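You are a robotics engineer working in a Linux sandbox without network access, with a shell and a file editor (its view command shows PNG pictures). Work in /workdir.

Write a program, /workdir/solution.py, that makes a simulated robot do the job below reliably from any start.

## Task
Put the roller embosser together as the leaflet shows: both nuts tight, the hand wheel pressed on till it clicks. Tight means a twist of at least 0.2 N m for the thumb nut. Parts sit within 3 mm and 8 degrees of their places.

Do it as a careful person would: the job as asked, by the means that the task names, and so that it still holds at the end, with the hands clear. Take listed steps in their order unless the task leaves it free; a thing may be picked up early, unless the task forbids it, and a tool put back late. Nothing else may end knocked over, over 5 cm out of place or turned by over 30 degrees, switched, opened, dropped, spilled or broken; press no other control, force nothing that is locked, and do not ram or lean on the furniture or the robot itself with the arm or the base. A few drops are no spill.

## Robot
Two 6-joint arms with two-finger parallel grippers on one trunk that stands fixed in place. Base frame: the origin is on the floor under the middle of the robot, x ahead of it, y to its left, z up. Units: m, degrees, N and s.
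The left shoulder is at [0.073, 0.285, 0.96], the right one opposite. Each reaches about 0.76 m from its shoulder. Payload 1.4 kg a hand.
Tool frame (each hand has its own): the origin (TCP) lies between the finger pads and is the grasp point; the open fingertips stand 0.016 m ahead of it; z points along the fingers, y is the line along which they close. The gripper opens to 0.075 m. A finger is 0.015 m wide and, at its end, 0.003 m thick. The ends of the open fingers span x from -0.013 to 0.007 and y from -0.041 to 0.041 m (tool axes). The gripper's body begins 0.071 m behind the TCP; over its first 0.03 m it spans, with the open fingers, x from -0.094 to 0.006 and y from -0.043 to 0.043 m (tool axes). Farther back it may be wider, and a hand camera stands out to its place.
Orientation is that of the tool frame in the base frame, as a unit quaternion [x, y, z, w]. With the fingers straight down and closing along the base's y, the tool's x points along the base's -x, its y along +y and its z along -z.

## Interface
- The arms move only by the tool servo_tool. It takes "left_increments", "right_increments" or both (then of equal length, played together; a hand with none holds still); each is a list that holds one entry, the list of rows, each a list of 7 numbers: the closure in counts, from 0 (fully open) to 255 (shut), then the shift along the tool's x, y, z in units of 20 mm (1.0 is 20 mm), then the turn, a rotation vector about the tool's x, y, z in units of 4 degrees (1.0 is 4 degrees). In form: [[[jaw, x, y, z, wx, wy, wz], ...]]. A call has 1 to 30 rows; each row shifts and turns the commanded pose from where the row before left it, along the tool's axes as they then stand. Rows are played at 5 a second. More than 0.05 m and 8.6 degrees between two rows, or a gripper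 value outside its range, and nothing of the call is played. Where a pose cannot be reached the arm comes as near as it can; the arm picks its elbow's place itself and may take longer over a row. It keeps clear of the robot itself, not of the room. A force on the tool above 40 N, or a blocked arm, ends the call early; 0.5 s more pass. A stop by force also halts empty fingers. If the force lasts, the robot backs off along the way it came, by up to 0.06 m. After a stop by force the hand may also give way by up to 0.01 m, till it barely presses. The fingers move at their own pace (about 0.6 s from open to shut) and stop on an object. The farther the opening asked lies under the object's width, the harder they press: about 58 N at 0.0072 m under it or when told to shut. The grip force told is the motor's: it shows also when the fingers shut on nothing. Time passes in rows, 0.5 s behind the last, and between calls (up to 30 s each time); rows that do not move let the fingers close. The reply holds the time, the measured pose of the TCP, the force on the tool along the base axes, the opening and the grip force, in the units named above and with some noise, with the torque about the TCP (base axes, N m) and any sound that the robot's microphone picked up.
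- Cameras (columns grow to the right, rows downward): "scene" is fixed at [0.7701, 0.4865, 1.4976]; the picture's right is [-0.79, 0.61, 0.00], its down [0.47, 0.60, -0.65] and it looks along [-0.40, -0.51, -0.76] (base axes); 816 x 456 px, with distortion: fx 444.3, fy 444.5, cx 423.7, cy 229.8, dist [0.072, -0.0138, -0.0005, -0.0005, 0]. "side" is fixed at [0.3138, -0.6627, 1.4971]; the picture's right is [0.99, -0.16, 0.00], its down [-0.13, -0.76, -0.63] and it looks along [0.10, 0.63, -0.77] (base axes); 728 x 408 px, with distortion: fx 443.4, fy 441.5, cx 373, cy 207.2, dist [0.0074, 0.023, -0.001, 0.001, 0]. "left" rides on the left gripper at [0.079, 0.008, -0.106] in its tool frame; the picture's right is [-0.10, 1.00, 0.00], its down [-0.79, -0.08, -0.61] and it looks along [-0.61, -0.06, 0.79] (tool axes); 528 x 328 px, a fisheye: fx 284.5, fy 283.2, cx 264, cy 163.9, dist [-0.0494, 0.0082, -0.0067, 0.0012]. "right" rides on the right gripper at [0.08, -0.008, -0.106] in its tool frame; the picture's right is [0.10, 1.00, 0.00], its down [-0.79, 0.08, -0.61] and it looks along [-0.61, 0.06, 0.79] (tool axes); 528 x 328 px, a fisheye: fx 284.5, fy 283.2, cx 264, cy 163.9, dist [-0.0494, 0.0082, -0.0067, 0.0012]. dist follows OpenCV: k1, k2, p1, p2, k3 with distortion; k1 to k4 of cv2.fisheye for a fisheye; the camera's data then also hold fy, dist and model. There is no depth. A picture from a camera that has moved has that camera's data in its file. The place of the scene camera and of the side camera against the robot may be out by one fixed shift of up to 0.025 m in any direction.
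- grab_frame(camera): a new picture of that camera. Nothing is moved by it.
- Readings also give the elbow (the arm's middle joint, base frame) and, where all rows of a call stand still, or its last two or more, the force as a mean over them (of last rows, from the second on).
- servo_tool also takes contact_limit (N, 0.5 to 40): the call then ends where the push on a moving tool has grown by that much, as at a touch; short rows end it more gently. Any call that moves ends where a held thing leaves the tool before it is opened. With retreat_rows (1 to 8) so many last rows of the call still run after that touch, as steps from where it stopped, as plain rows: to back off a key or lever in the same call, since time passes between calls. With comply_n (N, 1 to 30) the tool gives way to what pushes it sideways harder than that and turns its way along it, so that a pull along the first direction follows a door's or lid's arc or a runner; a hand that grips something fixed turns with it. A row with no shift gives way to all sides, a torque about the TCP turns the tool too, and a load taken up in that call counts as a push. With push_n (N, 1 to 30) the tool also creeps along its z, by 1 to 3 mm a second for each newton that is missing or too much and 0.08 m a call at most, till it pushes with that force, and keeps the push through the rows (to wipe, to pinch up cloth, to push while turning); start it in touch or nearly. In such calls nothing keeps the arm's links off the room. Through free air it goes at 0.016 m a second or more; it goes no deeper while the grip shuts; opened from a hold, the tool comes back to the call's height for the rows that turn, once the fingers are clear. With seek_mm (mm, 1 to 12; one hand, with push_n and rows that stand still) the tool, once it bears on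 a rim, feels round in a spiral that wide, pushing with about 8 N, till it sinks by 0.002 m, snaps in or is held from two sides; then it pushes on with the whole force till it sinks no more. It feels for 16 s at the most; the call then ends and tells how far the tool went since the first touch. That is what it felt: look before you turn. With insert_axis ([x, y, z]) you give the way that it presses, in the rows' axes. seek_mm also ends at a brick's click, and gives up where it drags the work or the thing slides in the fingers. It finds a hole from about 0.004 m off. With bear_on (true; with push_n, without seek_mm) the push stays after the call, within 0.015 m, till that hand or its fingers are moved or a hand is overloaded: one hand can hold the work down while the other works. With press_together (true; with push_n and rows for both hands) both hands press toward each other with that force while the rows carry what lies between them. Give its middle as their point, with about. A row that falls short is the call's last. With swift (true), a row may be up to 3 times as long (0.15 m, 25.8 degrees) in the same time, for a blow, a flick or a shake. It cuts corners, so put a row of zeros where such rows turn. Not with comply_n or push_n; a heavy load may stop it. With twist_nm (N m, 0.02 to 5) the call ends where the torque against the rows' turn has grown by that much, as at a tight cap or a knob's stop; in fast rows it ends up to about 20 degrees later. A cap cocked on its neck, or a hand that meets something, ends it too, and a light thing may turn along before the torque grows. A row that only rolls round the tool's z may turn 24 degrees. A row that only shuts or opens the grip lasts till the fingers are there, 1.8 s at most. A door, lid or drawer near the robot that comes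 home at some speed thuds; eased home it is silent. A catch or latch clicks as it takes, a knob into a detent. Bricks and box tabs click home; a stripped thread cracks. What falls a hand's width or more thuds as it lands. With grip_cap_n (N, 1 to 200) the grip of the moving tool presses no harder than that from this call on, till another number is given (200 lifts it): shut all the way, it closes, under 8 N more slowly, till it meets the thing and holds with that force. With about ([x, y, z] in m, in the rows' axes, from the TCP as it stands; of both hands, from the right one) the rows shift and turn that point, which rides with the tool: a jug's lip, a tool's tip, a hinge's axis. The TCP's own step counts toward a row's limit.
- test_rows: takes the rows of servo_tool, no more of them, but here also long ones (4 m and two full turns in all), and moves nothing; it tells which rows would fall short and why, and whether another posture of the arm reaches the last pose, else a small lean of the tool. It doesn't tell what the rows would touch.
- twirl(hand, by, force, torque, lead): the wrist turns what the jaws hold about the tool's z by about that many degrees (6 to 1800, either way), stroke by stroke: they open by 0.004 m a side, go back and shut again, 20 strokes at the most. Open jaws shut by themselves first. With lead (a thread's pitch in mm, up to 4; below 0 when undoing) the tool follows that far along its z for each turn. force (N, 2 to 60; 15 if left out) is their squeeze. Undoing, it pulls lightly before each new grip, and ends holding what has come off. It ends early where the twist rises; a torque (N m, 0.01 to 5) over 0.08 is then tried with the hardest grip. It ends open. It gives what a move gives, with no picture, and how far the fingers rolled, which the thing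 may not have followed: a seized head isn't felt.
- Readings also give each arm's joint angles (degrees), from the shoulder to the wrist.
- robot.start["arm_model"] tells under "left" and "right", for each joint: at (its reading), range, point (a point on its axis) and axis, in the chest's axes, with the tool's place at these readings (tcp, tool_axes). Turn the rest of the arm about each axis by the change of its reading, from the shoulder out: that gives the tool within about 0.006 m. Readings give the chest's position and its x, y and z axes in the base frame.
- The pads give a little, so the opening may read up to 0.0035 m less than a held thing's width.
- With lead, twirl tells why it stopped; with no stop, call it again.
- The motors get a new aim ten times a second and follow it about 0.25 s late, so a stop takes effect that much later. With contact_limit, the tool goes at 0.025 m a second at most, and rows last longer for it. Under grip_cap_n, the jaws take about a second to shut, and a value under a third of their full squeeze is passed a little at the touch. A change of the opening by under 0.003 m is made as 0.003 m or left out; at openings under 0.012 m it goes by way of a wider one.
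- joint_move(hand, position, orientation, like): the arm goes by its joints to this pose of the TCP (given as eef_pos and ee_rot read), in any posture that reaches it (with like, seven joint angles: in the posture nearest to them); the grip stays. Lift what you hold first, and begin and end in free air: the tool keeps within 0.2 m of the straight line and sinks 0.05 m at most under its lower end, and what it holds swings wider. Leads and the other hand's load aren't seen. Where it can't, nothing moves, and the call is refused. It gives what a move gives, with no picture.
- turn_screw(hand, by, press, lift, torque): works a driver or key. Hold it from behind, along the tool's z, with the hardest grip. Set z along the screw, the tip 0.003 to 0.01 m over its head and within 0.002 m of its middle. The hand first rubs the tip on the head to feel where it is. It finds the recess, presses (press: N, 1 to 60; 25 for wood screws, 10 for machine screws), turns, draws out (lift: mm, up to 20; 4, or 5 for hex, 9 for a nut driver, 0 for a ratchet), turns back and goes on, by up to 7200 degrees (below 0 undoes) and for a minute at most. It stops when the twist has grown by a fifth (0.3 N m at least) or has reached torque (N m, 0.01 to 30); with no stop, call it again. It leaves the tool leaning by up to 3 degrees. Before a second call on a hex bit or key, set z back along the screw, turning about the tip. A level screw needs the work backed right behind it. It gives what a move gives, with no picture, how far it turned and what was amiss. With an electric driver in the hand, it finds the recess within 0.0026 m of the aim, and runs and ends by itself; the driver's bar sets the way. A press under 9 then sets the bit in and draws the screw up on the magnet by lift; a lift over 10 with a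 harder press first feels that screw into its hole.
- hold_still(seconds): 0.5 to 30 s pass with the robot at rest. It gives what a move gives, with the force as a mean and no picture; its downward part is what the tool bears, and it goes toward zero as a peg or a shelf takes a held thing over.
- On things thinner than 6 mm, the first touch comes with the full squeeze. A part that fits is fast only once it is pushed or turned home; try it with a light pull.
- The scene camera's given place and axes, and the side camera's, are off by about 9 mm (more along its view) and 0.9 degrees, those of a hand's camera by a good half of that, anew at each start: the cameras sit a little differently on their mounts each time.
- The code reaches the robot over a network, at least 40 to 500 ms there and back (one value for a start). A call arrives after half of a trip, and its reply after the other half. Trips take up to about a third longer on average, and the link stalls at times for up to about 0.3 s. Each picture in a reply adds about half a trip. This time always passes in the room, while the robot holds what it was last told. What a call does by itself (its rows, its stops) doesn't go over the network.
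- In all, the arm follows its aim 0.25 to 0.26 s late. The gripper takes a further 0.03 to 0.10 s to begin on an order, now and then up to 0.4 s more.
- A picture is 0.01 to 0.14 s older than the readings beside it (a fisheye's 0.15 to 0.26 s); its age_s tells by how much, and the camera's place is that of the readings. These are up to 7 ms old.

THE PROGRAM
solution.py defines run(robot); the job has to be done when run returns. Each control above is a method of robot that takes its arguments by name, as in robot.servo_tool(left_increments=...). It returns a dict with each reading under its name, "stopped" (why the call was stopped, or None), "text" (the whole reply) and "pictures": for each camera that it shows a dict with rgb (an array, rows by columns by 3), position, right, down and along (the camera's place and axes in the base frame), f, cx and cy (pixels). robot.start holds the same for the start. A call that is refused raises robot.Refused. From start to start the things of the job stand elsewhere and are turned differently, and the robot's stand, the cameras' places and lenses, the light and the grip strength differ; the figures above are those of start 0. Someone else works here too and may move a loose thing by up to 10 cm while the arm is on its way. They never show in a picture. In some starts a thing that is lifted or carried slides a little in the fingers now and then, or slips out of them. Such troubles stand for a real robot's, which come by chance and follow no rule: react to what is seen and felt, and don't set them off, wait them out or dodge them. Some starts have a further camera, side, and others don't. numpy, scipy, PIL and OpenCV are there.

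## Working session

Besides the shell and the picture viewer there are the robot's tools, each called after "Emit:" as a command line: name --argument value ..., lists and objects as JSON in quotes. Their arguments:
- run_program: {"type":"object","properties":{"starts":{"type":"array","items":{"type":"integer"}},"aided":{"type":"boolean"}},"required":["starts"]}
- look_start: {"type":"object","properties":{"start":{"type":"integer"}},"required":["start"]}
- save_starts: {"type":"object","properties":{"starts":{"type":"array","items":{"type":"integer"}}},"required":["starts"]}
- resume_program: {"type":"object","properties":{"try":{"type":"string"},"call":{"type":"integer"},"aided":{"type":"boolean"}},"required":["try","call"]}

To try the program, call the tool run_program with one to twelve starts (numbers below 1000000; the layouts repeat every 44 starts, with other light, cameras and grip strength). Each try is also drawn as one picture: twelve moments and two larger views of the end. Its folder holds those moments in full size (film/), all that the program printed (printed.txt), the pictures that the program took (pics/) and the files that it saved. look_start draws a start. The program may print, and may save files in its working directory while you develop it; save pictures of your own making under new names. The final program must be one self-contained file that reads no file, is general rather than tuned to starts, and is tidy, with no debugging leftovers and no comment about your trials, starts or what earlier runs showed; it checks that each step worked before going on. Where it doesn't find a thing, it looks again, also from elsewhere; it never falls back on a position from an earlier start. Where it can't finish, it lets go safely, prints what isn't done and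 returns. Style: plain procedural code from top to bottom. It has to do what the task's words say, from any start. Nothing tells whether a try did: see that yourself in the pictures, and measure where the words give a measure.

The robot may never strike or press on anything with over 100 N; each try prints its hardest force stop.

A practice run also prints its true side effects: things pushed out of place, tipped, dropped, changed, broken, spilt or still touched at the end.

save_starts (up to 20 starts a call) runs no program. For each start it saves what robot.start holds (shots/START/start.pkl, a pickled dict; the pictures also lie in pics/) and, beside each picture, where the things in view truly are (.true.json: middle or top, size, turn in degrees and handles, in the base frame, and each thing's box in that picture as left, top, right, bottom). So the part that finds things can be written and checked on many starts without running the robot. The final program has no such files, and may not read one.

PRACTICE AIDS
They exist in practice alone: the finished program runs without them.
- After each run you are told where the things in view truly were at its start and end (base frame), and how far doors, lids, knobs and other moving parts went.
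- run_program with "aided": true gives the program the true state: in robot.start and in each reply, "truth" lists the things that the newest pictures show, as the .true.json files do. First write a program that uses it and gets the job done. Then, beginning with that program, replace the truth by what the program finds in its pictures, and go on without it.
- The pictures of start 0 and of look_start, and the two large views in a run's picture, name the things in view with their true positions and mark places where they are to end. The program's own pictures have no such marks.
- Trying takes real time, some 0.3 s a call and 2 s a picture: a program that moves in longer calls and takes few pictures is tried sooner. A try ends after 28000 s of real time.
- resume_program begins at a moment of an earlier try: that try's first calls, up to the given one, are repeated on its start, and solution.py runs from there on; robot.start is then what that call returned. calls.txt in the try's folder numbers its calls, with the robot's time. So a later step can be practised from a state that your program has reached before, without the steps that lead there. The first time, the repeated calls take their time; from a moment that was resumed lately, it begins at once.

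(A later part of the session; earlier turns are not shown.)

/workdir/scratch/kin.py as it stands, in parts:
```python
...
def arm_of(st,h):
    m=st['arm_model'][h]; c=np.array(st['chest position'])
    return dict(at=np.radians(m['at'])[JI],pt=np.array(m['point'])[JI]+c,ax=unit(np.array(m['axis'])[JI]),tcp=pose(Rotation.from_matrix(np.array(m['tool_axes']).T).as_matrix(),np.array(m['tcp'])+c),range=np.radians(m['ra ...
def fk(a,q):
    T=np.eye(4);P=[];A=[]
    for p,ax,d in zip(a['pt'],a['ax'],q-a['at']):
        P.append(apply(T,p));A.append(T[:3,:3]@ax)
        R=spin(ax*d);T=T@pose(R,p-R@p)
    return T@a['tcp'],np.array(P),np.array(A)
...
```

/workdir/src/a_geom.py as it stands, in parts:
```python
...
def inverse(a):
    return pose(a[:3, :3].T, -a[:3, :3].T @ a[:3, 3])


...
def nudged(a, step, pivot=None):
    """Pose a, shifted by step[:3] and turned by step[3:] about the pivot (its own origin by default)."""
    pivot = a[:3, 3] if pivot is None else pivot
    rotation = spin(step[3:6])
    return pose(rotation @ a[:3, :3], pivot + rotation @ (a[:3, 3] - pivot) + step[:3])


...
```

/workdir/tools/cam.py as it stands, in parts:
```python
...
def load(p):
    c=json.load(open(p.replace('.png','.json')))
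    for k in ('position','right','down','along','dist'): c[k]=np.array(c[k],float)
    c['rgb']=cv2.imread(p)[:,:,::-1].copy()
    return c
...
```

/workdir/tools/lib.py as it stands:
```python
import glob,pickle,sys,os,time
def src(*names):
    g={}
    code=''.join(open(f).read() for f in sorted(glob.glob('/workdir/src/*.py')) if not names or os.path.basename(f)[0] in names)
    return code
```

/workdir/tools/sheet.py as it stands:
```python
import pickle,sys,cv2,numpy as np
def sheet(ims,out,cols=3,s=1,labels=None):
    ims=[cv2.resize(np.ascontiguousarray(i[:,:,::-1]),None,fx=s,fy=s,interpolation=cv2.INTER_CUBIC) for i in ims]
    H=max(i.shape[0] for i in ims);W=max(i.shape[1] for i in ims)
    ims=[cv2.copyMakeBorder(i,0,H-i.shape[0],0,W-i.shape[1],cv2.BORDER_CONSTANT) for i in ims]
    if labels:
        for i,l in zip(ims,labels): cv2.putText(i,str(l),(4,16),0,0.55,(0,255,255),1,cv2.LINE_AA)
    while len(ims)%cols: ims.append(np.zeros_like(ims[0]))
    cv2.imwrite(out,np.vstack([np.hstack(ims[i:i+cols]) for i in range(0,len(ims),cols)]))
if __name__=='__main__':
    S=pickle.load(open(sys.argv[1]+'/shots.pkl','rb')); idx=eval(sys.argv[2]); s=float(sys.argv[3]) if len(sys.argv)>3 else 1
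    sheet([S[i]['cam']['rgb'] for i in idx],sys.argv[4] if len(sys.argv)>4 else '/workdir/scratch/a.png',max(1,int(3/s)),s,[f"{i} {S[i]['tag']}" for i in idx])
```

View /workdir/start0/pics/000_scene.png

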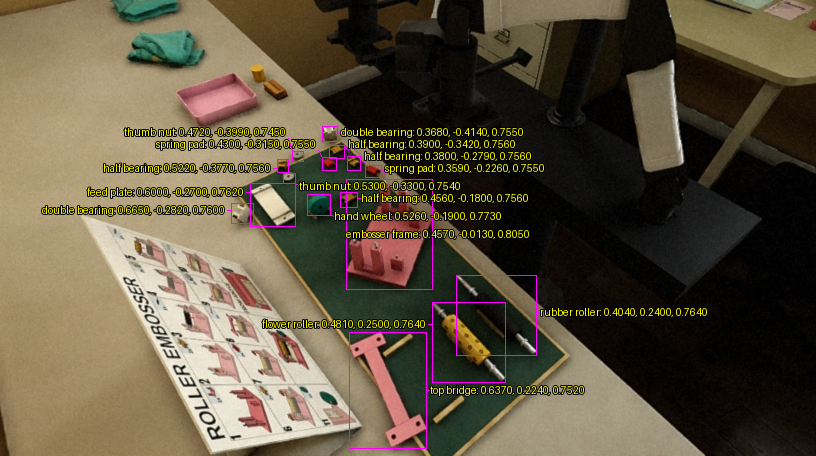

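```bash
cd /workdir; python tools/sheet.py runs/007_start0 "[2,8,10,13,18,22,26,31,36,43,47,55]" 1 scratch/a.png; ls runs/002_start1 runs/005_start19 pics
```

```text
pics:

runs/002_start1:
pics

runs/005_start19:
calls.txt
film
film.png
pics
printed.txt
solution.py
```

View /workdir/scratch/a.png

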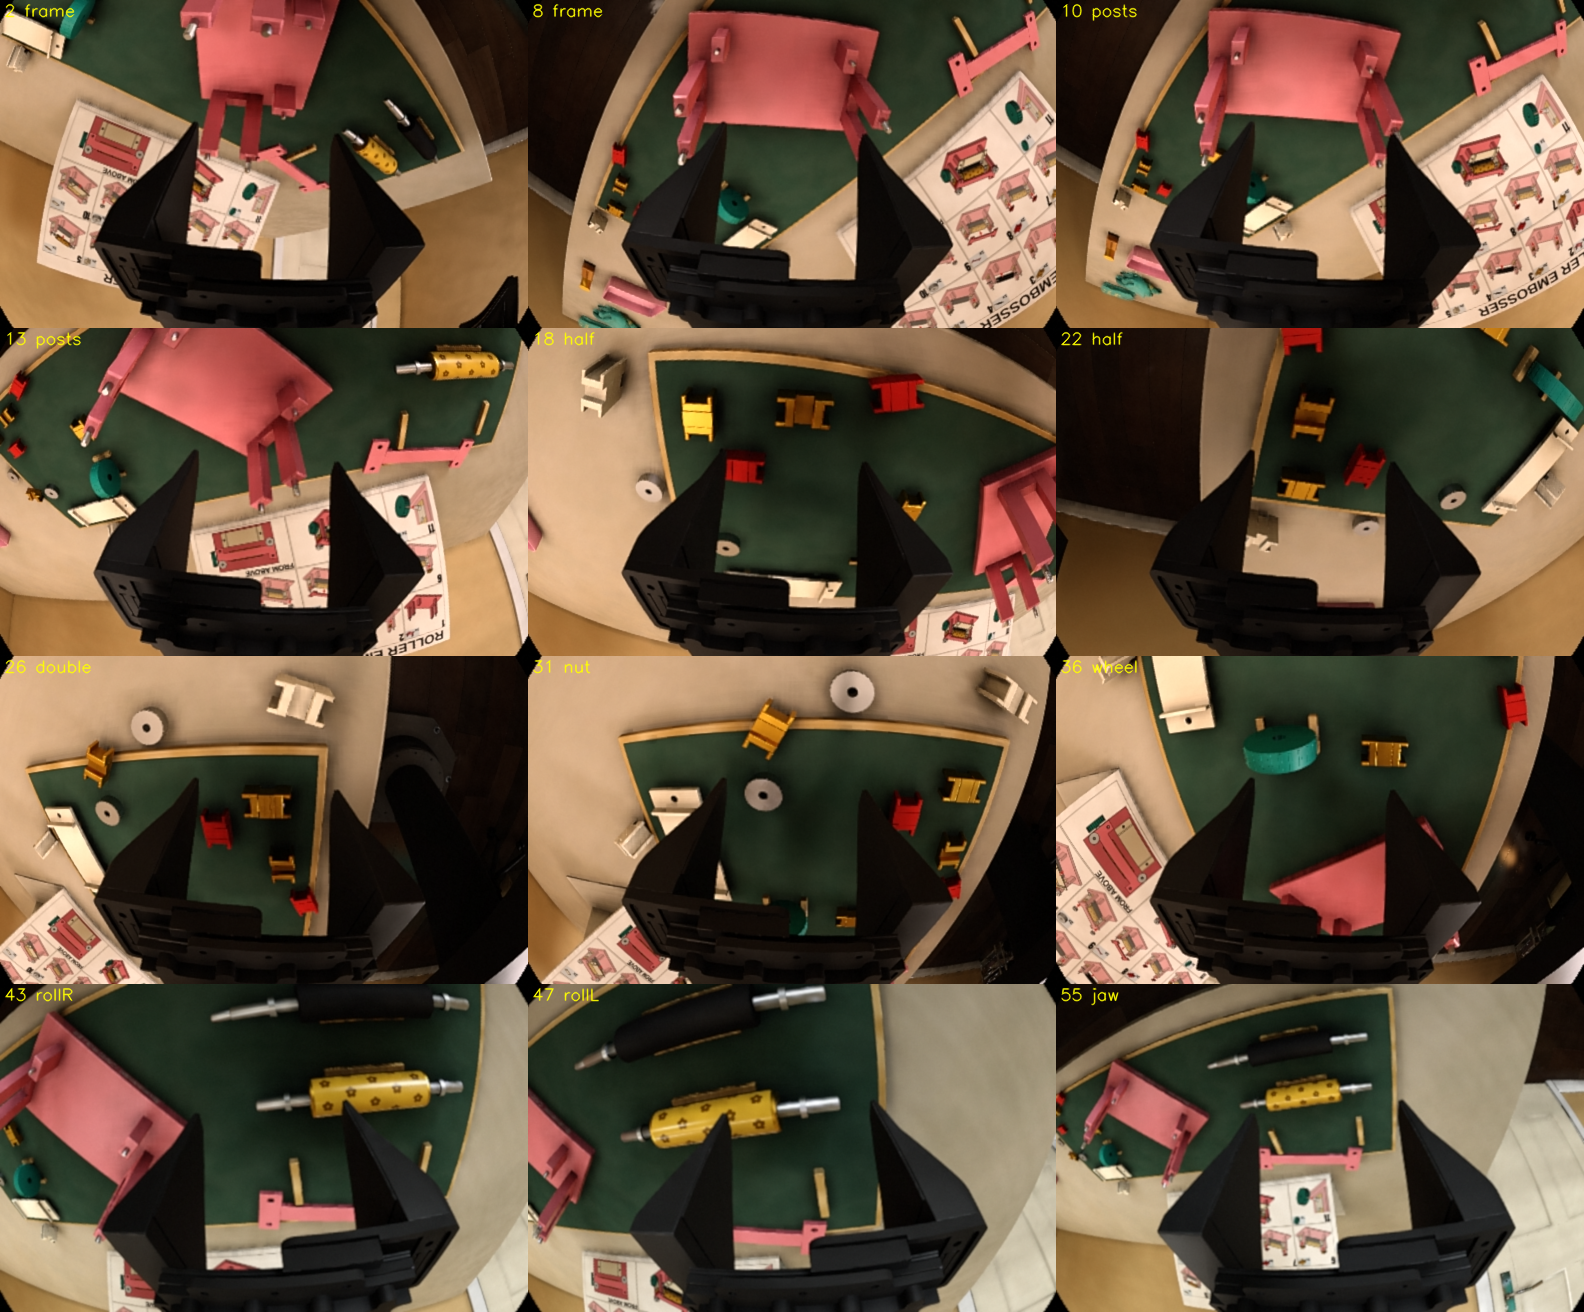

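View /workdir/runs/007_start0/film.png

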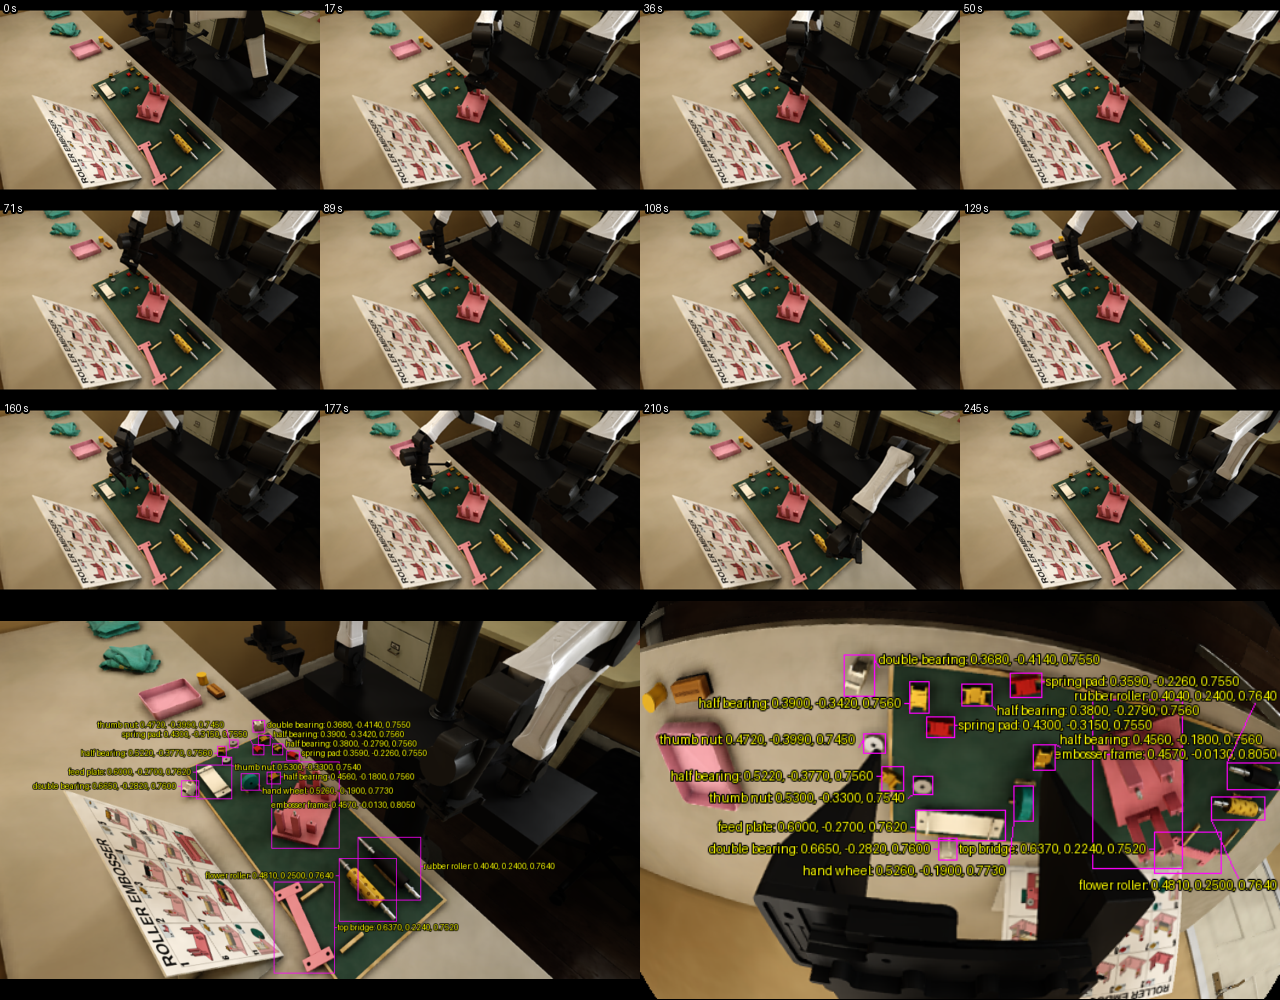

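```bash
cd /workdir; cat > scratch/cal2.py <<'EOF'
import sys; sys.path[:0]=['/workdir/tools','/workdir/scratch']
from kin import *
from scipy.optimize import least_squares
D=pickle.load(open('/workdir/scratch/cal.pkl','rb'))
st=pickle.load(open('/workdir/shots/0/start.pkl','rb'))
U=np.array([1000]*3+[57.3]*3)
for h in('right','left'):
    a=arm_of(st,h)
    T0,P0,A0=fk(a,np.zeros(6)); print(P0*1000,A0,T0,np.degrees(a['range']))
    d=[x for x in D if x['h']==h and x['qual']>0.25]
    for x in d:
        e=gap(x['given'],x['cam'],x['T'][:3,3])
        J=np.c_[np.cross(x['A'],x['T'][:3,3]-x['P']),x['A']].T
        print(x['i'],round(x['qual'],2),e*U,np.degrees(x['q']).round(0),np.degrees(np.linalg.solve(J,e)).round(1))
EOF
python scratch/cal2.py
```

```text
[[  59.8  -300.1   919.2 ]
 [  79.77 -300.11  960.1 ]
 [  79.82 -300.13 1224.06]
 [  19.8  -300.06 1469.01]
 [ -19.78 -300.07 1543.02]
 [  19.72 -264.78 1543.09]] [[ 0.  0.  1.]
 [ 0.  1.  0.]
 [ 0.  1.  0.]
 [ 0.  1.  0.]
 [ 1. -0. -0.]
 [-0.  1. -0.]] [[ 1.   -0.   -0.    0.06]
 [ 0.   -0.    1.   -0.13]
 [-0.   -1.   -0.    1.54]
 [ 0.    0.    0.    1.  ]] [[-148.  173.]
 [ -88.  118.]
 [   2.  175.]
 [ -88.   88.]
 [   2.  178.]
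 [-118.  118.]]
0 0.66 [-8.95  8.63  9.32  2.17 -5.73  1.62] [31. 54. 38. 88. 90. 31.] [  1.9 -13.1  21.3 -14.2   1.1   0.3]
1 0.65 [-9.92  8.43  8.71  2.22 -5.79  1.63] [32. 55. 37. 88. 90. 29.] [  2.  -14.3  23.7 -15.5   1.2   0.4]
2 0.67 [-8.8   7.56 15.88  2.43 -5.8   1.38] [36. 30. 84. 47. 90.  1.] [ 2.1 -7.   7.8 -7.   1.6  0.2]
4 0.62 [-5.28  9.41 11.77  3.4  -4.68  1.74] [ 40.  58.  32.  88.  89. -68.] [  1.4 -14.1  24.2 -15.9   0.4  -0.4]
5 0.63 [-1.6   6.66 12.04  2.89 -5.36  1.66] [ 31.  56.  35.  88.  75. -90.] [  0.9 -12.3  20.6 -14.1   0.3  -0.8]
6 0.63 [-5.02  3.58 16.77  2.35 -6.19  1.37] [ 30.  25.  91.  42.  78. -27.] [ 1.2 -6.9  7.3 -6.9  1.  -0.6]
7 0.58 [-14.91  13.8   16.43   2.43  -5.18   1.3 ] [ 43.  27.  86.  47. 106.  41.] [ 3.5 -5.8  6.  -5.2  2.4  1.5]
8 0.62 [-11.82  13.07  11.84   1.62  -5.55   1.85] [31. 57. 34. 88. 90. 86.] [  2.6 -13.4  22.4 -14.5   1.5   0.7]
9 0.63 [-13.05  16.93  12.27   2.1   -5.02   1.73] [ 38.  56.  36.  88. 100.  92.] [  3.  -10.7  17.3 -11.7   1.4   1.3]
10 0.62 [-13.3   16.63  11.87   2.05  -5.08   1.74] [37. 57. 33. 88. 99. 89.] [  3.  -12.5  21.1 -13.6   1.5   1.2]
11 0.61 [-14.47  15.69  11.69   2.05  -5.12   1.78] [37. 58. 34. 87. 99. 82.] [  3.  -13.2  22.4 -14.3   1.5   1.2]
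12 0.62 [-14.71  15.11  11.53   1.95  -5.2    1.78] [37. 58. 32. 87. 99. 82.] [  3.  -14.8  25.6 -16.    1.6   1.1]
13 0.61 [-16.76  11.63  15.39   2.81  -6.4    1.76] [37. 67. 20. 87. 98. 57.] [  2.7 -56.2 109.  -59.5   1.7   0.8]
15 0.7 [-2.31 15.05 15.13  3.84 -4.33  1.66] [ 44.  34.  80.  64.  90. -80.] [ 1.8 -4.5  3.7 -5.   0.3  0.2]
16 0.64 [-3.06 18.42 18.48  3.52 -3.99  1.79] [  43.   28.   90.   61.   90. -118.] [ 2.2 -3.7  1.9 -3.5  0.2  0.4]
17 0.57 [-3.59  8.73 14.34  3.18 -5.66  1.83] [ 37.  30.  86.  53.  80. -42.] [ 1.6 -6.2  6.6 -6.8  0.8 -0.4]
18 0.69 [-3.28  1.42 10.9  -0.32 -6.44  1.87] [  2.  35. 102.  43.  90.   2.] [ 0.7 -7.3  8.3 -7.4  0.6 -1.2]
19 0.7 [-2.1  -2.13 16.13 -0.16 -6.58  1.65] [  3.  22. 122.  24.  80. -41.] [-0.1 -7.3  6.8 -5.8  0.2 -1.8]
20 0.7 [-5.96  5.73 15.   -0.76 -5.99  1.65] [  2.  22. 122.  26. 101.  46.] [ 1.6 -7.4  7.3 -5.8  1.  -0.3]
21 0.71 [ 1.56  2.79 14.9   1.13 -6.08  1.63] [ 12.  28. 114.  37.  90. -68.] [ 0.5 -6.6  5.9 -5.5  0.1 -1.1]
22 0.75 [-3.21  7.15 14.55 -0.97 -5.65  1.86] [ -1.  25. 118.  35. 100.  79.] [ 1.7 -6.8  6.3 -5.2  0.9 -0.2]
23 0.71 [-3.98 -4.   10.91 -1.59 -6.17  1.82] [-12.  35. 102.  42.  90. -12.] [-0.4 -7.3  8.3 -7.4  0.2 -2.2]
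24 0.74 [-2.54 -7.4  15.04 -1.63 -6.25  1.82] [-14.  24. 120.  29.  77. -58.] [-1.3 -6.8  6.4 -5.4 -0.3 -3.2]
25 0.73 [-6.61  0.48 15.19 -2.28 -5.67  1.71] [-14.  22. 121.  23.  97.  30.] [ 0.2 -7.6  7.7 -6.3  0.4 -1.7]
26 0.73 [ 1.64 -2.53 15.77 -0.28 -6.04  1.72] [ -4.  26. 117.  36.  90. -84.] [-0.5 -6.6  5.7 -5.2 -0.2 -2.2]
27 0.75 [-4.32  1.91 14.17 -2.54 -5.22  1.77] [-17.  26. 117.  32.  99.  62.] [ 0.6 -7.   7.  -5.9  0.8 -1.3]
28 0.74 [-6.48 -2.61 10.57 -1.15 -6.1   1.66] [-7. 60. 55. 64. 90. -7.] [ -0.1 -11.3  18.4 -13.2   0.3  -1.8]
29 0.71 [-3.31 -5.07 15.19 -1.13 -6.26  1.73] [ -8.  44.  86.  41.  78. -52.] [-0.6 -7.4  9.8 -8.3 -0.1 -2.4]
30 0.77 [-7.54  2.14 15.38 -1.8  -5.64  1.45] [-8. 42. 87. 37. 99. 36.] [ 0.5 -8.  10.9 -8.9  0.8 -1.1]
31 0.75 [ 0.22 -1.4  15.11  0.08 -5.86  1.73] [ -1.  48.  79.  53.  90. -81.] [-0.2 -7.1  9.3 -8.  -0.2 -2. ]
32 0.8 [-4.99  4.73 13.85 -1.75 -5.24  1.77] [-10.  47.  80.  49.  99.  70.] [ 0.8 -7.6 10.4 -8.4  0.8 -1. ]
33 0.69 [-6.05  3.92 10.2   0.64 -6.23  1.81] [13. 56. 58. 66. 90. 13.] [  1.  -10.3  15.9 -11.9   0.8  -0.8]
34 0.7 [-3.64  1.11 15.72  0.69 -6.4   1.52] [ 14.  38.  90.  39.  82. -31.] [ 0.6 -7.4  9.3 -8.1  0.6 -1.1]
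35 0.65 [-7.5   9.56 14.95  0.33 -5.73  1.56] [ 16.  40.  86.  46. 103.  60.] [ 2.  -7.2  9.1 -7.4  1.3  0.2]
36 0.75 [-0.29  4.76 13.52  1.71 -5.68  1.67] [ 20.  49.  70.  60.  90. -60.] [ 0.7 -7.3  9.7 -8.3  0.3 -0.9]
37 0.68 [-5.19 12.02 14.45  0.25 -5.41  1.89] [ 13.  44.  79.  57. 100.  93.] [ 2.1 -6.7  8.4 -7.   1.   0.2]
39 0.74 [-14.63  -2.54  13.71  -0.48  -6.32   1.57] [  2.  66.  35.  65.  80. -42.] [ -0.  -24.7  46.  -27.3   0.3  -1.7]
40 0.74 [-20.07   4.42  12.08  -0.68  -5.6    1.56] [  4.  69.  31.  68. 101.  48.] [  1.  -31.   59.1 -33.8   1.   -0.8]
41 0.77 [-19.97   1.86  14.32  -0.47  -6.31   1.57] [ 4. 78. 16. 75. 97. 24.] [   0.7 -256.7  520.4 -270.1    0.8   -1.1]
42 0.74 [-32.04   2.39   9.1   -0.47  -5.57   1.73] [ 4. 78. 17. 75. 98. 30.] [   0.8 -206.5  418.3 -217.5    0.7   -1.1]
[[  59.8   299.9   919.2 ]
 [  79.78  299.83  960.1 ]
 [  79.81  299.91 1224.09]
 [  19.75  299.82 1469.04]
 [ -19.75  299.89 1543.04]
 [  19.75  264.59 1543.09]] [[ 0.  0. -1.]
 [-0.  1.  0.]
 [-0.  1. -0.]
 [-0.  1. -0.]
 [-1. -0.  0.]
 [ 0.  1. -0.]] [[ 1.   -0.    0.    0.06]
 [ 0.    0.   -1.    0.13]
 [ 0.    1.    0.    1.54]
 [ 0.    0.    0.    1.  ]] [[-148.  173.]
 [ -88.  118.]
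 [   2.  175.]
 [ -88.   88.]
 [   2.  178.]
 [-118.  118.]]
43 0.65 [ 3.3   0.76  5.22 -1.68  2.05 -4.16] [16. 45. 72. 63. 90. 16.] [-0.6  2.3 -5.   4.1 -2.2 -4.8]
44 0.63 [ 0.89  2.58  4.9  -0.89  2.71 -4.26] [17. 33. 91. 52. 99. 62.] [-1.   1.8 -3.9  3.7 -2.1 -5.2]
45 0.61 [ 0.18  0.23  3.77 -0.7   2.01 -4.33] [ 19.  33.  91.  47.  86. -25.] [-0.5  1.2 -2.8  3.6 -2.1 -4.5]
46 0.57 [ 0.51  1.1   5.32 -0.62  1.82 -4.37] [11. 33. 92. 55. 90. 91.] [-0.6  1.8 -4.   3.8 -0.9 -4.9]
47 0.67 [ 3.06 -4.22  5.49 -2.5   1.66 -4.11] [-2. 45. 78. 57. 90. -2.] [ 0.   1.9 -4.5  4.3 -2.5 -4. ]
48 0.75 [ 1.27 -3.98  5.42 -2.22  2.18 -4.62] [-5. 34. 96. 42. 97. 39.] [-0.1  1.7 -4.   4.2 -2.6 -4.5]
49 0.5 [-0.46 -1.75  4.23 -2.05  1.35 -4.19] [  0.  34.  97.  42.  83. -45.] [-0.5  0.5 -2.1  3.4 -2.6 -4.5]
50 0.82 [ 2.28 -2.71  5.94 -2.64  1.04 -4.25] [-12.  36.  94.  50.  90.  68.] [-0.3  1.8 -4.1  3.8 -2.3 -4.6]
51 0.7 [-12.96  -0.47  -8.82  -1.73   4.4   -4.37] [ 2. 73. 19. 80. 90.  2.] [ -0.3   8.7 -15.4  11.   -2.5  -4.4]
52 0.72 [-1.48 -0.59  4.58 -2.16  0.98 -4.23] [ 3. 78. 14. 85. 91. 10.] [  -0.4   93.5 -192.2   99.5   -2.4   -4.5]
53 0.71 [-3.44 -0.87  2.85 -1.98  1.77 -4.19] [ 4. 76. 15. 86. 91.  4.] [ -0.3  29.9 -61.4  33.1  -2.3  -4.4]
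54 0.73 [-9.   -1.51 -2.32 -1.57  2.99 -4.49] [ 4. 74. 18. 81. 90.  7.] [ -0.1   8.8 -17.2  11.2  -2.3  -4.4]
```

```bash
cd /workdir; cat > scratch/cal3.py <<'EOF'
import sys; sys.path[:0]=['/workdir/tools','/workdir/scratch']
from kin import *
from scipy.optimize import least_squares
D=pickle.load(open('/workdir/scratch/cal.pkl','rb'))
st=pickle.load(open('/workdir/shots/0/start.pkl','rb'))
U=np.array([1000]*3+[57.3]*3)
for h in('right','left'):
    a=arm_of(st,h)
    d=[x for x in D if x['h']==h and x['qual']>0.25 and np.degrees(x['q'][2])>25]
    def model(p,x):
        T,P,A=x['T'],x['P'],x['A']
        # gravity torque
        pts=[(P[1]+P[2])/2,(P[2]+P[3])/2,P[4],T[:3,3]-T[:3,2]*0.1];m=[1.5,1.0,0.5,0.8]
        first=[1,2,4,6]
        tau=np.array([sum(mm*np.cross(pp-P[j],[0,0,-9.8])@A[j] for pp,mm,f in zip(pts,m,first) if f>=j) for j in range(6)])
        q=x['q']+np.radians(p[:6])+np.radians(p[18:24])*tau+np.radians(p[24:30])*x['q']
        T1,_,_=fk(a,q)
        C=inverse(T)@x['given']
        C=nudged(C,p[6:12]/U)
        return nudged(T1@C,p[12:18]/U,a['pt'][0])
    def run(sig,name):
        def res(p):
            return np.r_[np.concatenate([gap(model(p,x),x['cam'],x['T'][:3,3])*U/[.5,.5,.5,.15,.15,.15] for x in d]),p/sig]
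        r=least_squares(res,np.zeros(30),loss='soft_l1');e=r.fun[:-30].reshape(-1,6)*[.5,.5,.5,.15,.15,.15]
        print(h,name,'rms',np.sqrt((e**2).mean(0)));
        for k,n in enumerate(['off','mount','base','comp','scale']): print('   ',n,r.x[6*k:6*k+6])
        return e
    z=1e-3
    run(np.r_[[3]*6,[4]*3,[.6]*3,[z]*18],'off+mount')
    e=run(np.r_[[3]*6,[4]*3,[.6]*3,[20]*3,[z]*15],'off+mount+shift')
    e=run(np.r_[[3]*6,[4]*3,[.6]*3,[20]*3,[z]*3,[.5]*6,[z]*6],'off+mount+shift+comp')
    if h=='right':
        for x,ee in zip(d,e): print(x['i'],ee,np.degrees(x['q']).round(0))
    run(np.r_[[3]*6,[4]*3,[.6]*3,[20]*3,[1]*3,[.5]*6,[1]*6],'all')
EOF
python scratch/cal3.py
```

```text
right off+mount rms [9.54 4.99 3.9  0.27 0.24 0.11]
    off [ 1.26 -4.22  6.63 -7.95  0.72 -0.61]
    mount [  5.16  -3.86 -11.33   0.14  -0.66   0.04]
    base [-0. -0. -0. -0. -0.  0.]
    comp [ 0.    0.01  0.   -0.   -0.    0.  ]
    scale [ 0.  0. -0.  0. -0. -0.]
right off+mount+shift rms [2.23 1.61 1.64 0.24 0.18 0.11]
    off [-0.02 -0.13 -1.24 -4.22  0.53 -1.8 ]
    mount [  4.51  -1.29 -12.72   0.01  -0.64  -0.03]
    base [-24.97   3.18  -5.76  -0.    -0.    -0.  ]
    comp [ 0.  0.  0. -0. -0.  0.]
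    scale [-0.  0. -0.  0. -0. -0.]
right off+mount+shift+comp rms [2.2  0.92 0.75 0.22 0.24 0.11]
    off [-0.11 -3.01 -0.39 -3.88  0.53 -1.88]
    mount [ 4.86 -1.5  -9.44 -0.06 -0.55 -0.03]
    base [-22.83   5.01  -7.31  -0.    -0.    -0.  ]
    comp [ 0.    0.19 -0.04  0.34  0.09  0.05]
    scale [-0. -0. -0. -0. -0. -0.]
0 [ 1.08 -0.82 -0.7  -0.17 -0.17 -0.15] [31. 54. 38. 88. 90. 31.]
1 [ 0.07 -0.99 -1.25 -0.18 -0.27 -0.15] [32. 55. 37. 88. 90. 29.]
2 [ 1.31 -0.51 -0.93 -0.3  -0.06 -0.13] [36. 30. 84. 47. 90.  1.]
4 [-1.01 -1.99 -1.6   0.01 -0.39 -0.06] [ 40.  58.  32.  88.  89. -68.]
5 [-0.94 -1.69 -1.06  0.01 -0.43 -0.1 ] [ 31.  56.  35.  88.  75. -90.]
6 [ 1.8  -0.82 -1.11 -0.2   0.01 -0.05] [ 30.  25.  91.  42.  78. -27.]
7 [ 0.73  0.75 -0.77 -0.32 -0.05 -0.11] [ 43.  27.  86.  47. 106.  41.]
8 [-0.67 -0.44 -0.73 -0.17 -0.32  0.09] [31. 57. 34. 88. 90. 86.]
9 [-0.22  0.29 -0.58  0.02 -0.32  0.02] [ 38.  56.  36.  88. 100.  92.]
10 [-0.36  0.46 -0.77 -0.02 -0.34  0.03] [37. 57. 33. 88. 99. 89.]
11 [-1.48  0.04 -0.7  -0.06 -0.32  0.06] [37. 58. 34. 87. 99. 82.]
12 [-1.75 -0.33 -0.88 -0.1  -0.38  0.07] [37. 58. 32. 87. 99. 82.]
15 [ 1.04 -0.23 -0.97 -0.09 -0.17 -0.15] [ 44.  34.  80.  64.  90. -80.]
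16 [ 0.27  0.74 -0.83 -0.04  0.1   0.01] [  43.   28.   90.   61.   90. -118.]
17 [ 0.25  0.31 -1.19 -0.25 -0.17  0.17] [ 37.  30.  86.  53.  80. -42.]
18 [0.11 0.58 0.28 0.03 0.08 0.11] [  2.  35. 102.  43.  90.   2.]
19 [-0.77  0.15  1.    0.04  0.22  0.03] [  3.  22. 122.  24.  80. -41.]
20 [-0.54 -0.39  0.41  0.32  0.2   0.08] [  2.  22. 122.  26. 101.  46.]
21 [-0.84 -0.62  0.62 -0.01 -0.02 -0.16] [ 12.  28. 114.  37.  90. -68.]
22 [-0.38 -0.04  0.7   0.37  0.22  0.18] [ -1.  25. 118.  35. 100.  79.]
23 [0.41 0.76 0.03 0.21 0.04 0.05] [-12.  35. 102.  42.  90. -12.]
24 [0.02 1.87 0.2  0.31 0.18 0.17] [-14.  24. 120.  29.  77. -58.]
25 [0.36 1.26 0.24 0.53 0.17 0.18] [-14.  22. 121.  23.  97.  30.]
26 [-0.6   0.59  0.32  0.26 -0.03 -0.07] [ -4.  26. 117.  36.  90. -84.]
27 [0.29 1.37 0.43 0.47 0.19 0.12] [-17.  26. 117.  32.  99.  62.]
28 [-0.14  0.15  0.61  0.12 -0.29 -0.1 ] [-7. 60. 55. 64. 90. -7.]
29 [ 0.49  1.76  0.65  0.15 -0.18  0.09] [ -8.  44.  86.  41.  78. -52.]
30 [ 0.57  0.11  0.89  0.29 -0.15 -0.09] [-8. 42. 87. 37. 99. 36.]
31 [-0.2   0.57  0.47  0.26 -0.35 -0.05] [ -1.  48.  79.  53.  90. -81.]
32 [ 0.55  1.08  0.64  0.41 -0.08  0.1 ] [-10.  47.  80.  49.  99.  70.]
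33 [ 0.01 -0.49  0.36 -0.01 -0.23  0.04] [13. 56. 58. 66. 90. 13.]
34 [ 0.14 -0.28  0.55 -0.11 -0.1  -0.1 ] [ 14.  38.  90.  39.  82. -31.]
35 [ 0.68 -1.34  0.67  0.12 -0.09 -0.04] [ 16.  40.  86.  46. 103.  60.]
36 [ 0.37 -0.79  0.25 -0.06 -0.27 -0.14] [ 20.  49.  70.  60.  90. -60.]
37 [ 0.27 -0.42  0.82  0.19 -0.08  0.17] [ 13.  44.  79.  57. 100.  93.]
39 [-7.95  0.73  0.24 -0.06 -0.5  -0.03] [  2.  66.  35.  65.  80. -42.]
40 [-9.79 -1.74 -0.24  0.3  -0.38  0.02] [  4.  69.  31.  68. 101.  48.]
right all rms [2.04 0.73 0.53 0.07 0.09 0.12]
    off [-0.04 -1.78  0.36 -3.24  0.87 -1.86]
    mount [ 4.7  -1.27 -9.2   0.03 -0.56 -0.02]
    base [-24.66   3.96  -6.86  -0.04  -0.8   -0.  ]
    comp [ 0.    0.25 -0.3   0.35  0.05 -0.02]
    scale [-0.31 -0.76 -0.26 -0.51 -0.39 -0.05]
left off+mount rms [1.14 2.56 0.61 0.42 0.12 0.14]
    off [-0.68  2.04 -2.24  2.16 -1.98 -4.66]
    mount [-2.15 -2.96 -8.43  0.31 -0.17  0.22]
    base [ 0. -0. -0.  0. -0.  0.]
    comp [-0. -0.  0.  0. -0. -0.]
    scale [-0. -0.  0. -0. -0. -0.]
left off+mount+shift rms [0.21 0.93 0.26 0.41 0.14 0.14]
    off [-0.18 -0.24  2.41 -0.2  -2.02 -4.16]
    mount [-1.76 -2.81 -3.89  0.27 -0.2   0.23]
    base [13.05  2.05  7.69 -0.   -0.    0.  ]
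    comp [-0. -0.  0.  0.  0. -0.]
    scale [-0. -0.  0. -0. -0. -0.]
left off+mount+shift+comp rms [0.19 0.92 0.26 0.41 0.13 0.15]
    off [-0.28 -0.19  1.69 -0.12 -2.   -4.25]
    mount [-1.59 -2.89 -3.05  0.28 -0.15  0.23]
    base [12.67  1.49  8.25 -0.   -0.    0.  ]
    comp [ 0.   -0.    0.13  0.25  0.13 -0.  ]
    scale [-0.  0.  0. -0. -0. -0.]
left all rms [0.18 0.93 0.24 0.3  0.11 0.08]
    off [-0.25  0.46  0.09  1.17 -0.58 -4.19]
    mount [-1.63 -2.85 -1.9   0.28 -0.14  0.23]
    base [11.1   1.74  5.84 -0.03 -1.12  0.03]
    comp [0.   0.07 0.09 0.04 0.33 0.  ]
    scale [-0.07  0.03  0.4  -0.37 -0.96 -0.16]
```

```bash
cd /workdir; python - <<'EOF'
import pickle,numpy as np
S=pickle.load(open('runs/007_start0/shots.pkl','rb'))
for i,s in enumerate(S):
    h=s['hand'];r=s['r']
    if i in (0,2,3,12,13,14,15,18,28,37,38,39,40,41,42,43,50,51,52,53,54):print(i,r[h+'_eef_pos'],r.get(h+'_mean force'),r[h+'_wrist_torque'],r[h+'_joint angles'],r['time_s'])
print(S[42]['r']['text'])
print(S[42]['truth'][:3])
EOF
cat runs/007_start0/calls.txt | sed -n 1,12p; tail -5 runs/007_start0/calls.txt
```

```text
0 [0.4273, -0.0505, 0.9257] [5.29, 2.91, 1.96] [0.0, 0.05, 0.0] [31.2, 54.3, 0.0, 37.5, 88.2, 89.9, 31.3] 6.7
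2 [0.4128, -0.0453, 0.9025] [-1.93, -1.69, -2.2] [0.02, -0.02, -0.01] [35.9, 29.7, 0.0, 84.4, 47.0, 90.4, 0.8] 12.0
3 [0.4473, -0.0251, 0.9097] [6.93, 4.93, 0.62] [-0.04, 0.04, -0.01] [37.8, 62.3, 0.0, 25.5, 88.5, 88.9, -32.2] 15.2
12 [0.4454, 0.0098, 0.9098] [-0.08, 0.11, 0.0] [-0.04, -0.02, 0.03] [36.8, 58.5, 0.0, 32.2, 87.1, 98.8, 81.9] 40.7
13 [0.4567, 0.0138, 0.8939] [4.61, 3.64, -0.57] [-0.05, 0.05, -0.04] [36.6, 66.6, 0.0, 20.2, 87.2, 97.5, 57.4] 43.3
14 [0.4116, -0.0451, 0.8978] [-7.35, -5.21, -1.96] [0.02, -0.02, -0.01] [35.9, 48.4, 0.0, 54.4, 75.1, 90.1, 0.9] 47.0
15 [0.3863, -0.0406, 0.8924] [1.0, 0.68, -0.12] [-0.02, 0.02, -0.02] [44.5, 34.1, 0.0, 80.2, 64.2, 90.1, -80.2] 51.4
18 [0.3981, -0.2842, 0.7985] [-0.56, 0.13, 0.67] [-0.01, 0.07, -0.07] [2.2, 34.6, 0.0, 102.4, 42.7, 89.8, 2.4] 64.8
28 [0.5126, -0.3624, 0.8009] [3.29, -0.53, 0.9] [0.0, 0.05, 0.07] [-7.1, 59.9, 0.0, 55.4, 63.5, 90.1, -7.1] 115.4
37 [0.4892, -0.1827, 0.8186] [1.81, 0.76, -0.14] [-0.01, 0.01, 0.01] [13.4, 44.5, 0.0, 78.7, 57.0, 100.0, 93.2] 160.7
38 [0.5235, -0.2182, 0.8401] [3.73, 0.86, -1.89] [-0.04, 0.05, -0.01] [9.3, 74.9, 0.0, 17.5, 89.6, 90.4, 9.3] 166.2
39 [0.6018, -0.2781, 0.8333] [-1.61, 0.28, 0.77] [0.03, -0.09, 0.03] [2.2, 66.5, 0.0, 34.6, 64.7, 79.7, -41.8] 169.4
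40 [0.5974, -0.2594, 0.8243] [0.34, -0.03, -0.06] [0.01, 0.0, -0.02] [4.3, 69.2, 0.0, 31.2, 68.0, 101.0, 48.1] 174.1
41 [0.5924, -0.2627, 0.8108] [2.07, 0.05, -2.5] [-0.02, 0.01, 0.01] [4.4, 78.3, 0.0, 15.9, 74.8, 97.4, 23.6] 177.1
42 [0.5905, -0.2609, 0.8126] [2.74, 0.03, -1.99] [0.03, 0.04, 0.01] [4.3, 77.6, 0.0, 17.0, 75.2, 97.9, 29.7] 179.4
43 [0.4512, 0.1711, 0.8515] [-1.96, 0.67, -0.13] [-0.06, 0.0, 0.01] [16.4, 44.9, 0.0, 71.5, 63.2, 89.8, 16.3] 187.5
50 [0.4441, 0.34, 0.8209] [0.47, -0.31, -0.32] [0.0, -0.02, -0.03] [-11.9, 36.2, 0.0, 93.9, 50.2, 90.3, 67.7] 220.1
51 [0.568, 0.2763, 0.844] [-5.07, 0.17, -0.54] [-0.04, -0.72, -0.04] [2.5, 73.2, 0.0, 18.7, 80.3, 90.2, 2.2] 226.0
52 [0.553, 0.2698, 0.8233] [0.75, 0.3, -3.42] [-0.03, -0.28, -0.01] [3.0, 78.0, 0.0, 14.2, 84.9, 91.1, 9.6] 228.2
53 [0.5498, 0.2646, 0.8321] [0.05, 0.49, -1.01] [0.01, -0.16, 0.02] [4.0, 76.4, 0.0, 15.4, 85.5, 90.6, 4.2] 230.5
54 [0.5645, 0.262, 0.8391] [-4.41, 0.24, 0.11] [-0.02, -0.45, -0.02] [3.8, 74.2, 0.0, 17.9, 81.2, 90.4, 7.2] 232.5
time_s: 179.4
left_eef_pos: [0.3007, 0.3499, 1.001]
left_ee_rot: [0.001, 1.0, 0.002, 0.0]
left_wrist_force: [0.7, 0.6, 0.4]
left_mean force: [-0.37, -0.2, 0.15]
left_wrist_torque: [0.03, -0.01, -0.02]
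left_grip_width: 0.075
left_finger_force: 0.1
left_joint angles: [-9.8, 3.7, 0.0, 96.0, 80.2, 90.2, -9.9]
left_elbow: [0.096, 0.3061, 1.223]
right_eef_pos: [0.5905, -0.2609, 0.8126]
right_ee_rot: [0.224, 0.968, -0.039, 0.105]
right_wrist_force: [3.3, 0.5, -2.1]
right_mean force: [2.74, 0.03, -1.99]
right_wrist_torque: [0.03, 0.04, 0.01]
right_grip_width: 0.075
right_finger_force: 0.1
right_joint angles: [4.3, 77.6, 0.0, 17.0, 75.2, 97.9, 29.7]
right_elbow: [0.3368, -0.2791, 1.017]
chest position: [-0.0002, -0.0001, 0.9601]
chest axes: [[1.0, 0.0, 0.0], [0.0, 1.0, 0.0], [0.0, 0.0, 1.0]]
[{'name': 'embosser frame', 'centre': [0.457, -0.013, 0.805], 'size': [0.188, 0.125, 0.111], 'yaw': -145.0, 'tilt': 0, 'foot_top_z': [0.749, 0.86]}, {'name': 'half bearing', 'centre': [0.38, -0.279, 0.756], 'size': [0.019, 0.032, 0.014], 'yaw': 3.0, 'tilt': 0, 'foot_top_z': [0.749, 0.763]}, {'name': 'double bearing', 'centre': [0.665, -0.282, 0.76], 'size': [0.019, 0.032, 0.03], 'yaw': 113.0, 'tilt': 24, 'foot_top_z': [0.74, 0.781]}]
1 3.0 s servo_tool
2 5.6 s servo_tool
3 6.7 s hold_still
4 6.8 s grab_frame
5 7.6 s servo_tool
6 8.7 s hold_still
7 8.8 s grab_frame
8 10.9 s servo_tool
9 12.0 s hold_still
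10 12.1 s grab_frame
11 14.1 s servo_tool
12 15.2 s hold_still
185 242.5 s hold_still
186 242.6 s grab_frame
187 243.7 s servo_tool
188 244.8 s hold_still
189 244.9 s grab_frame
```

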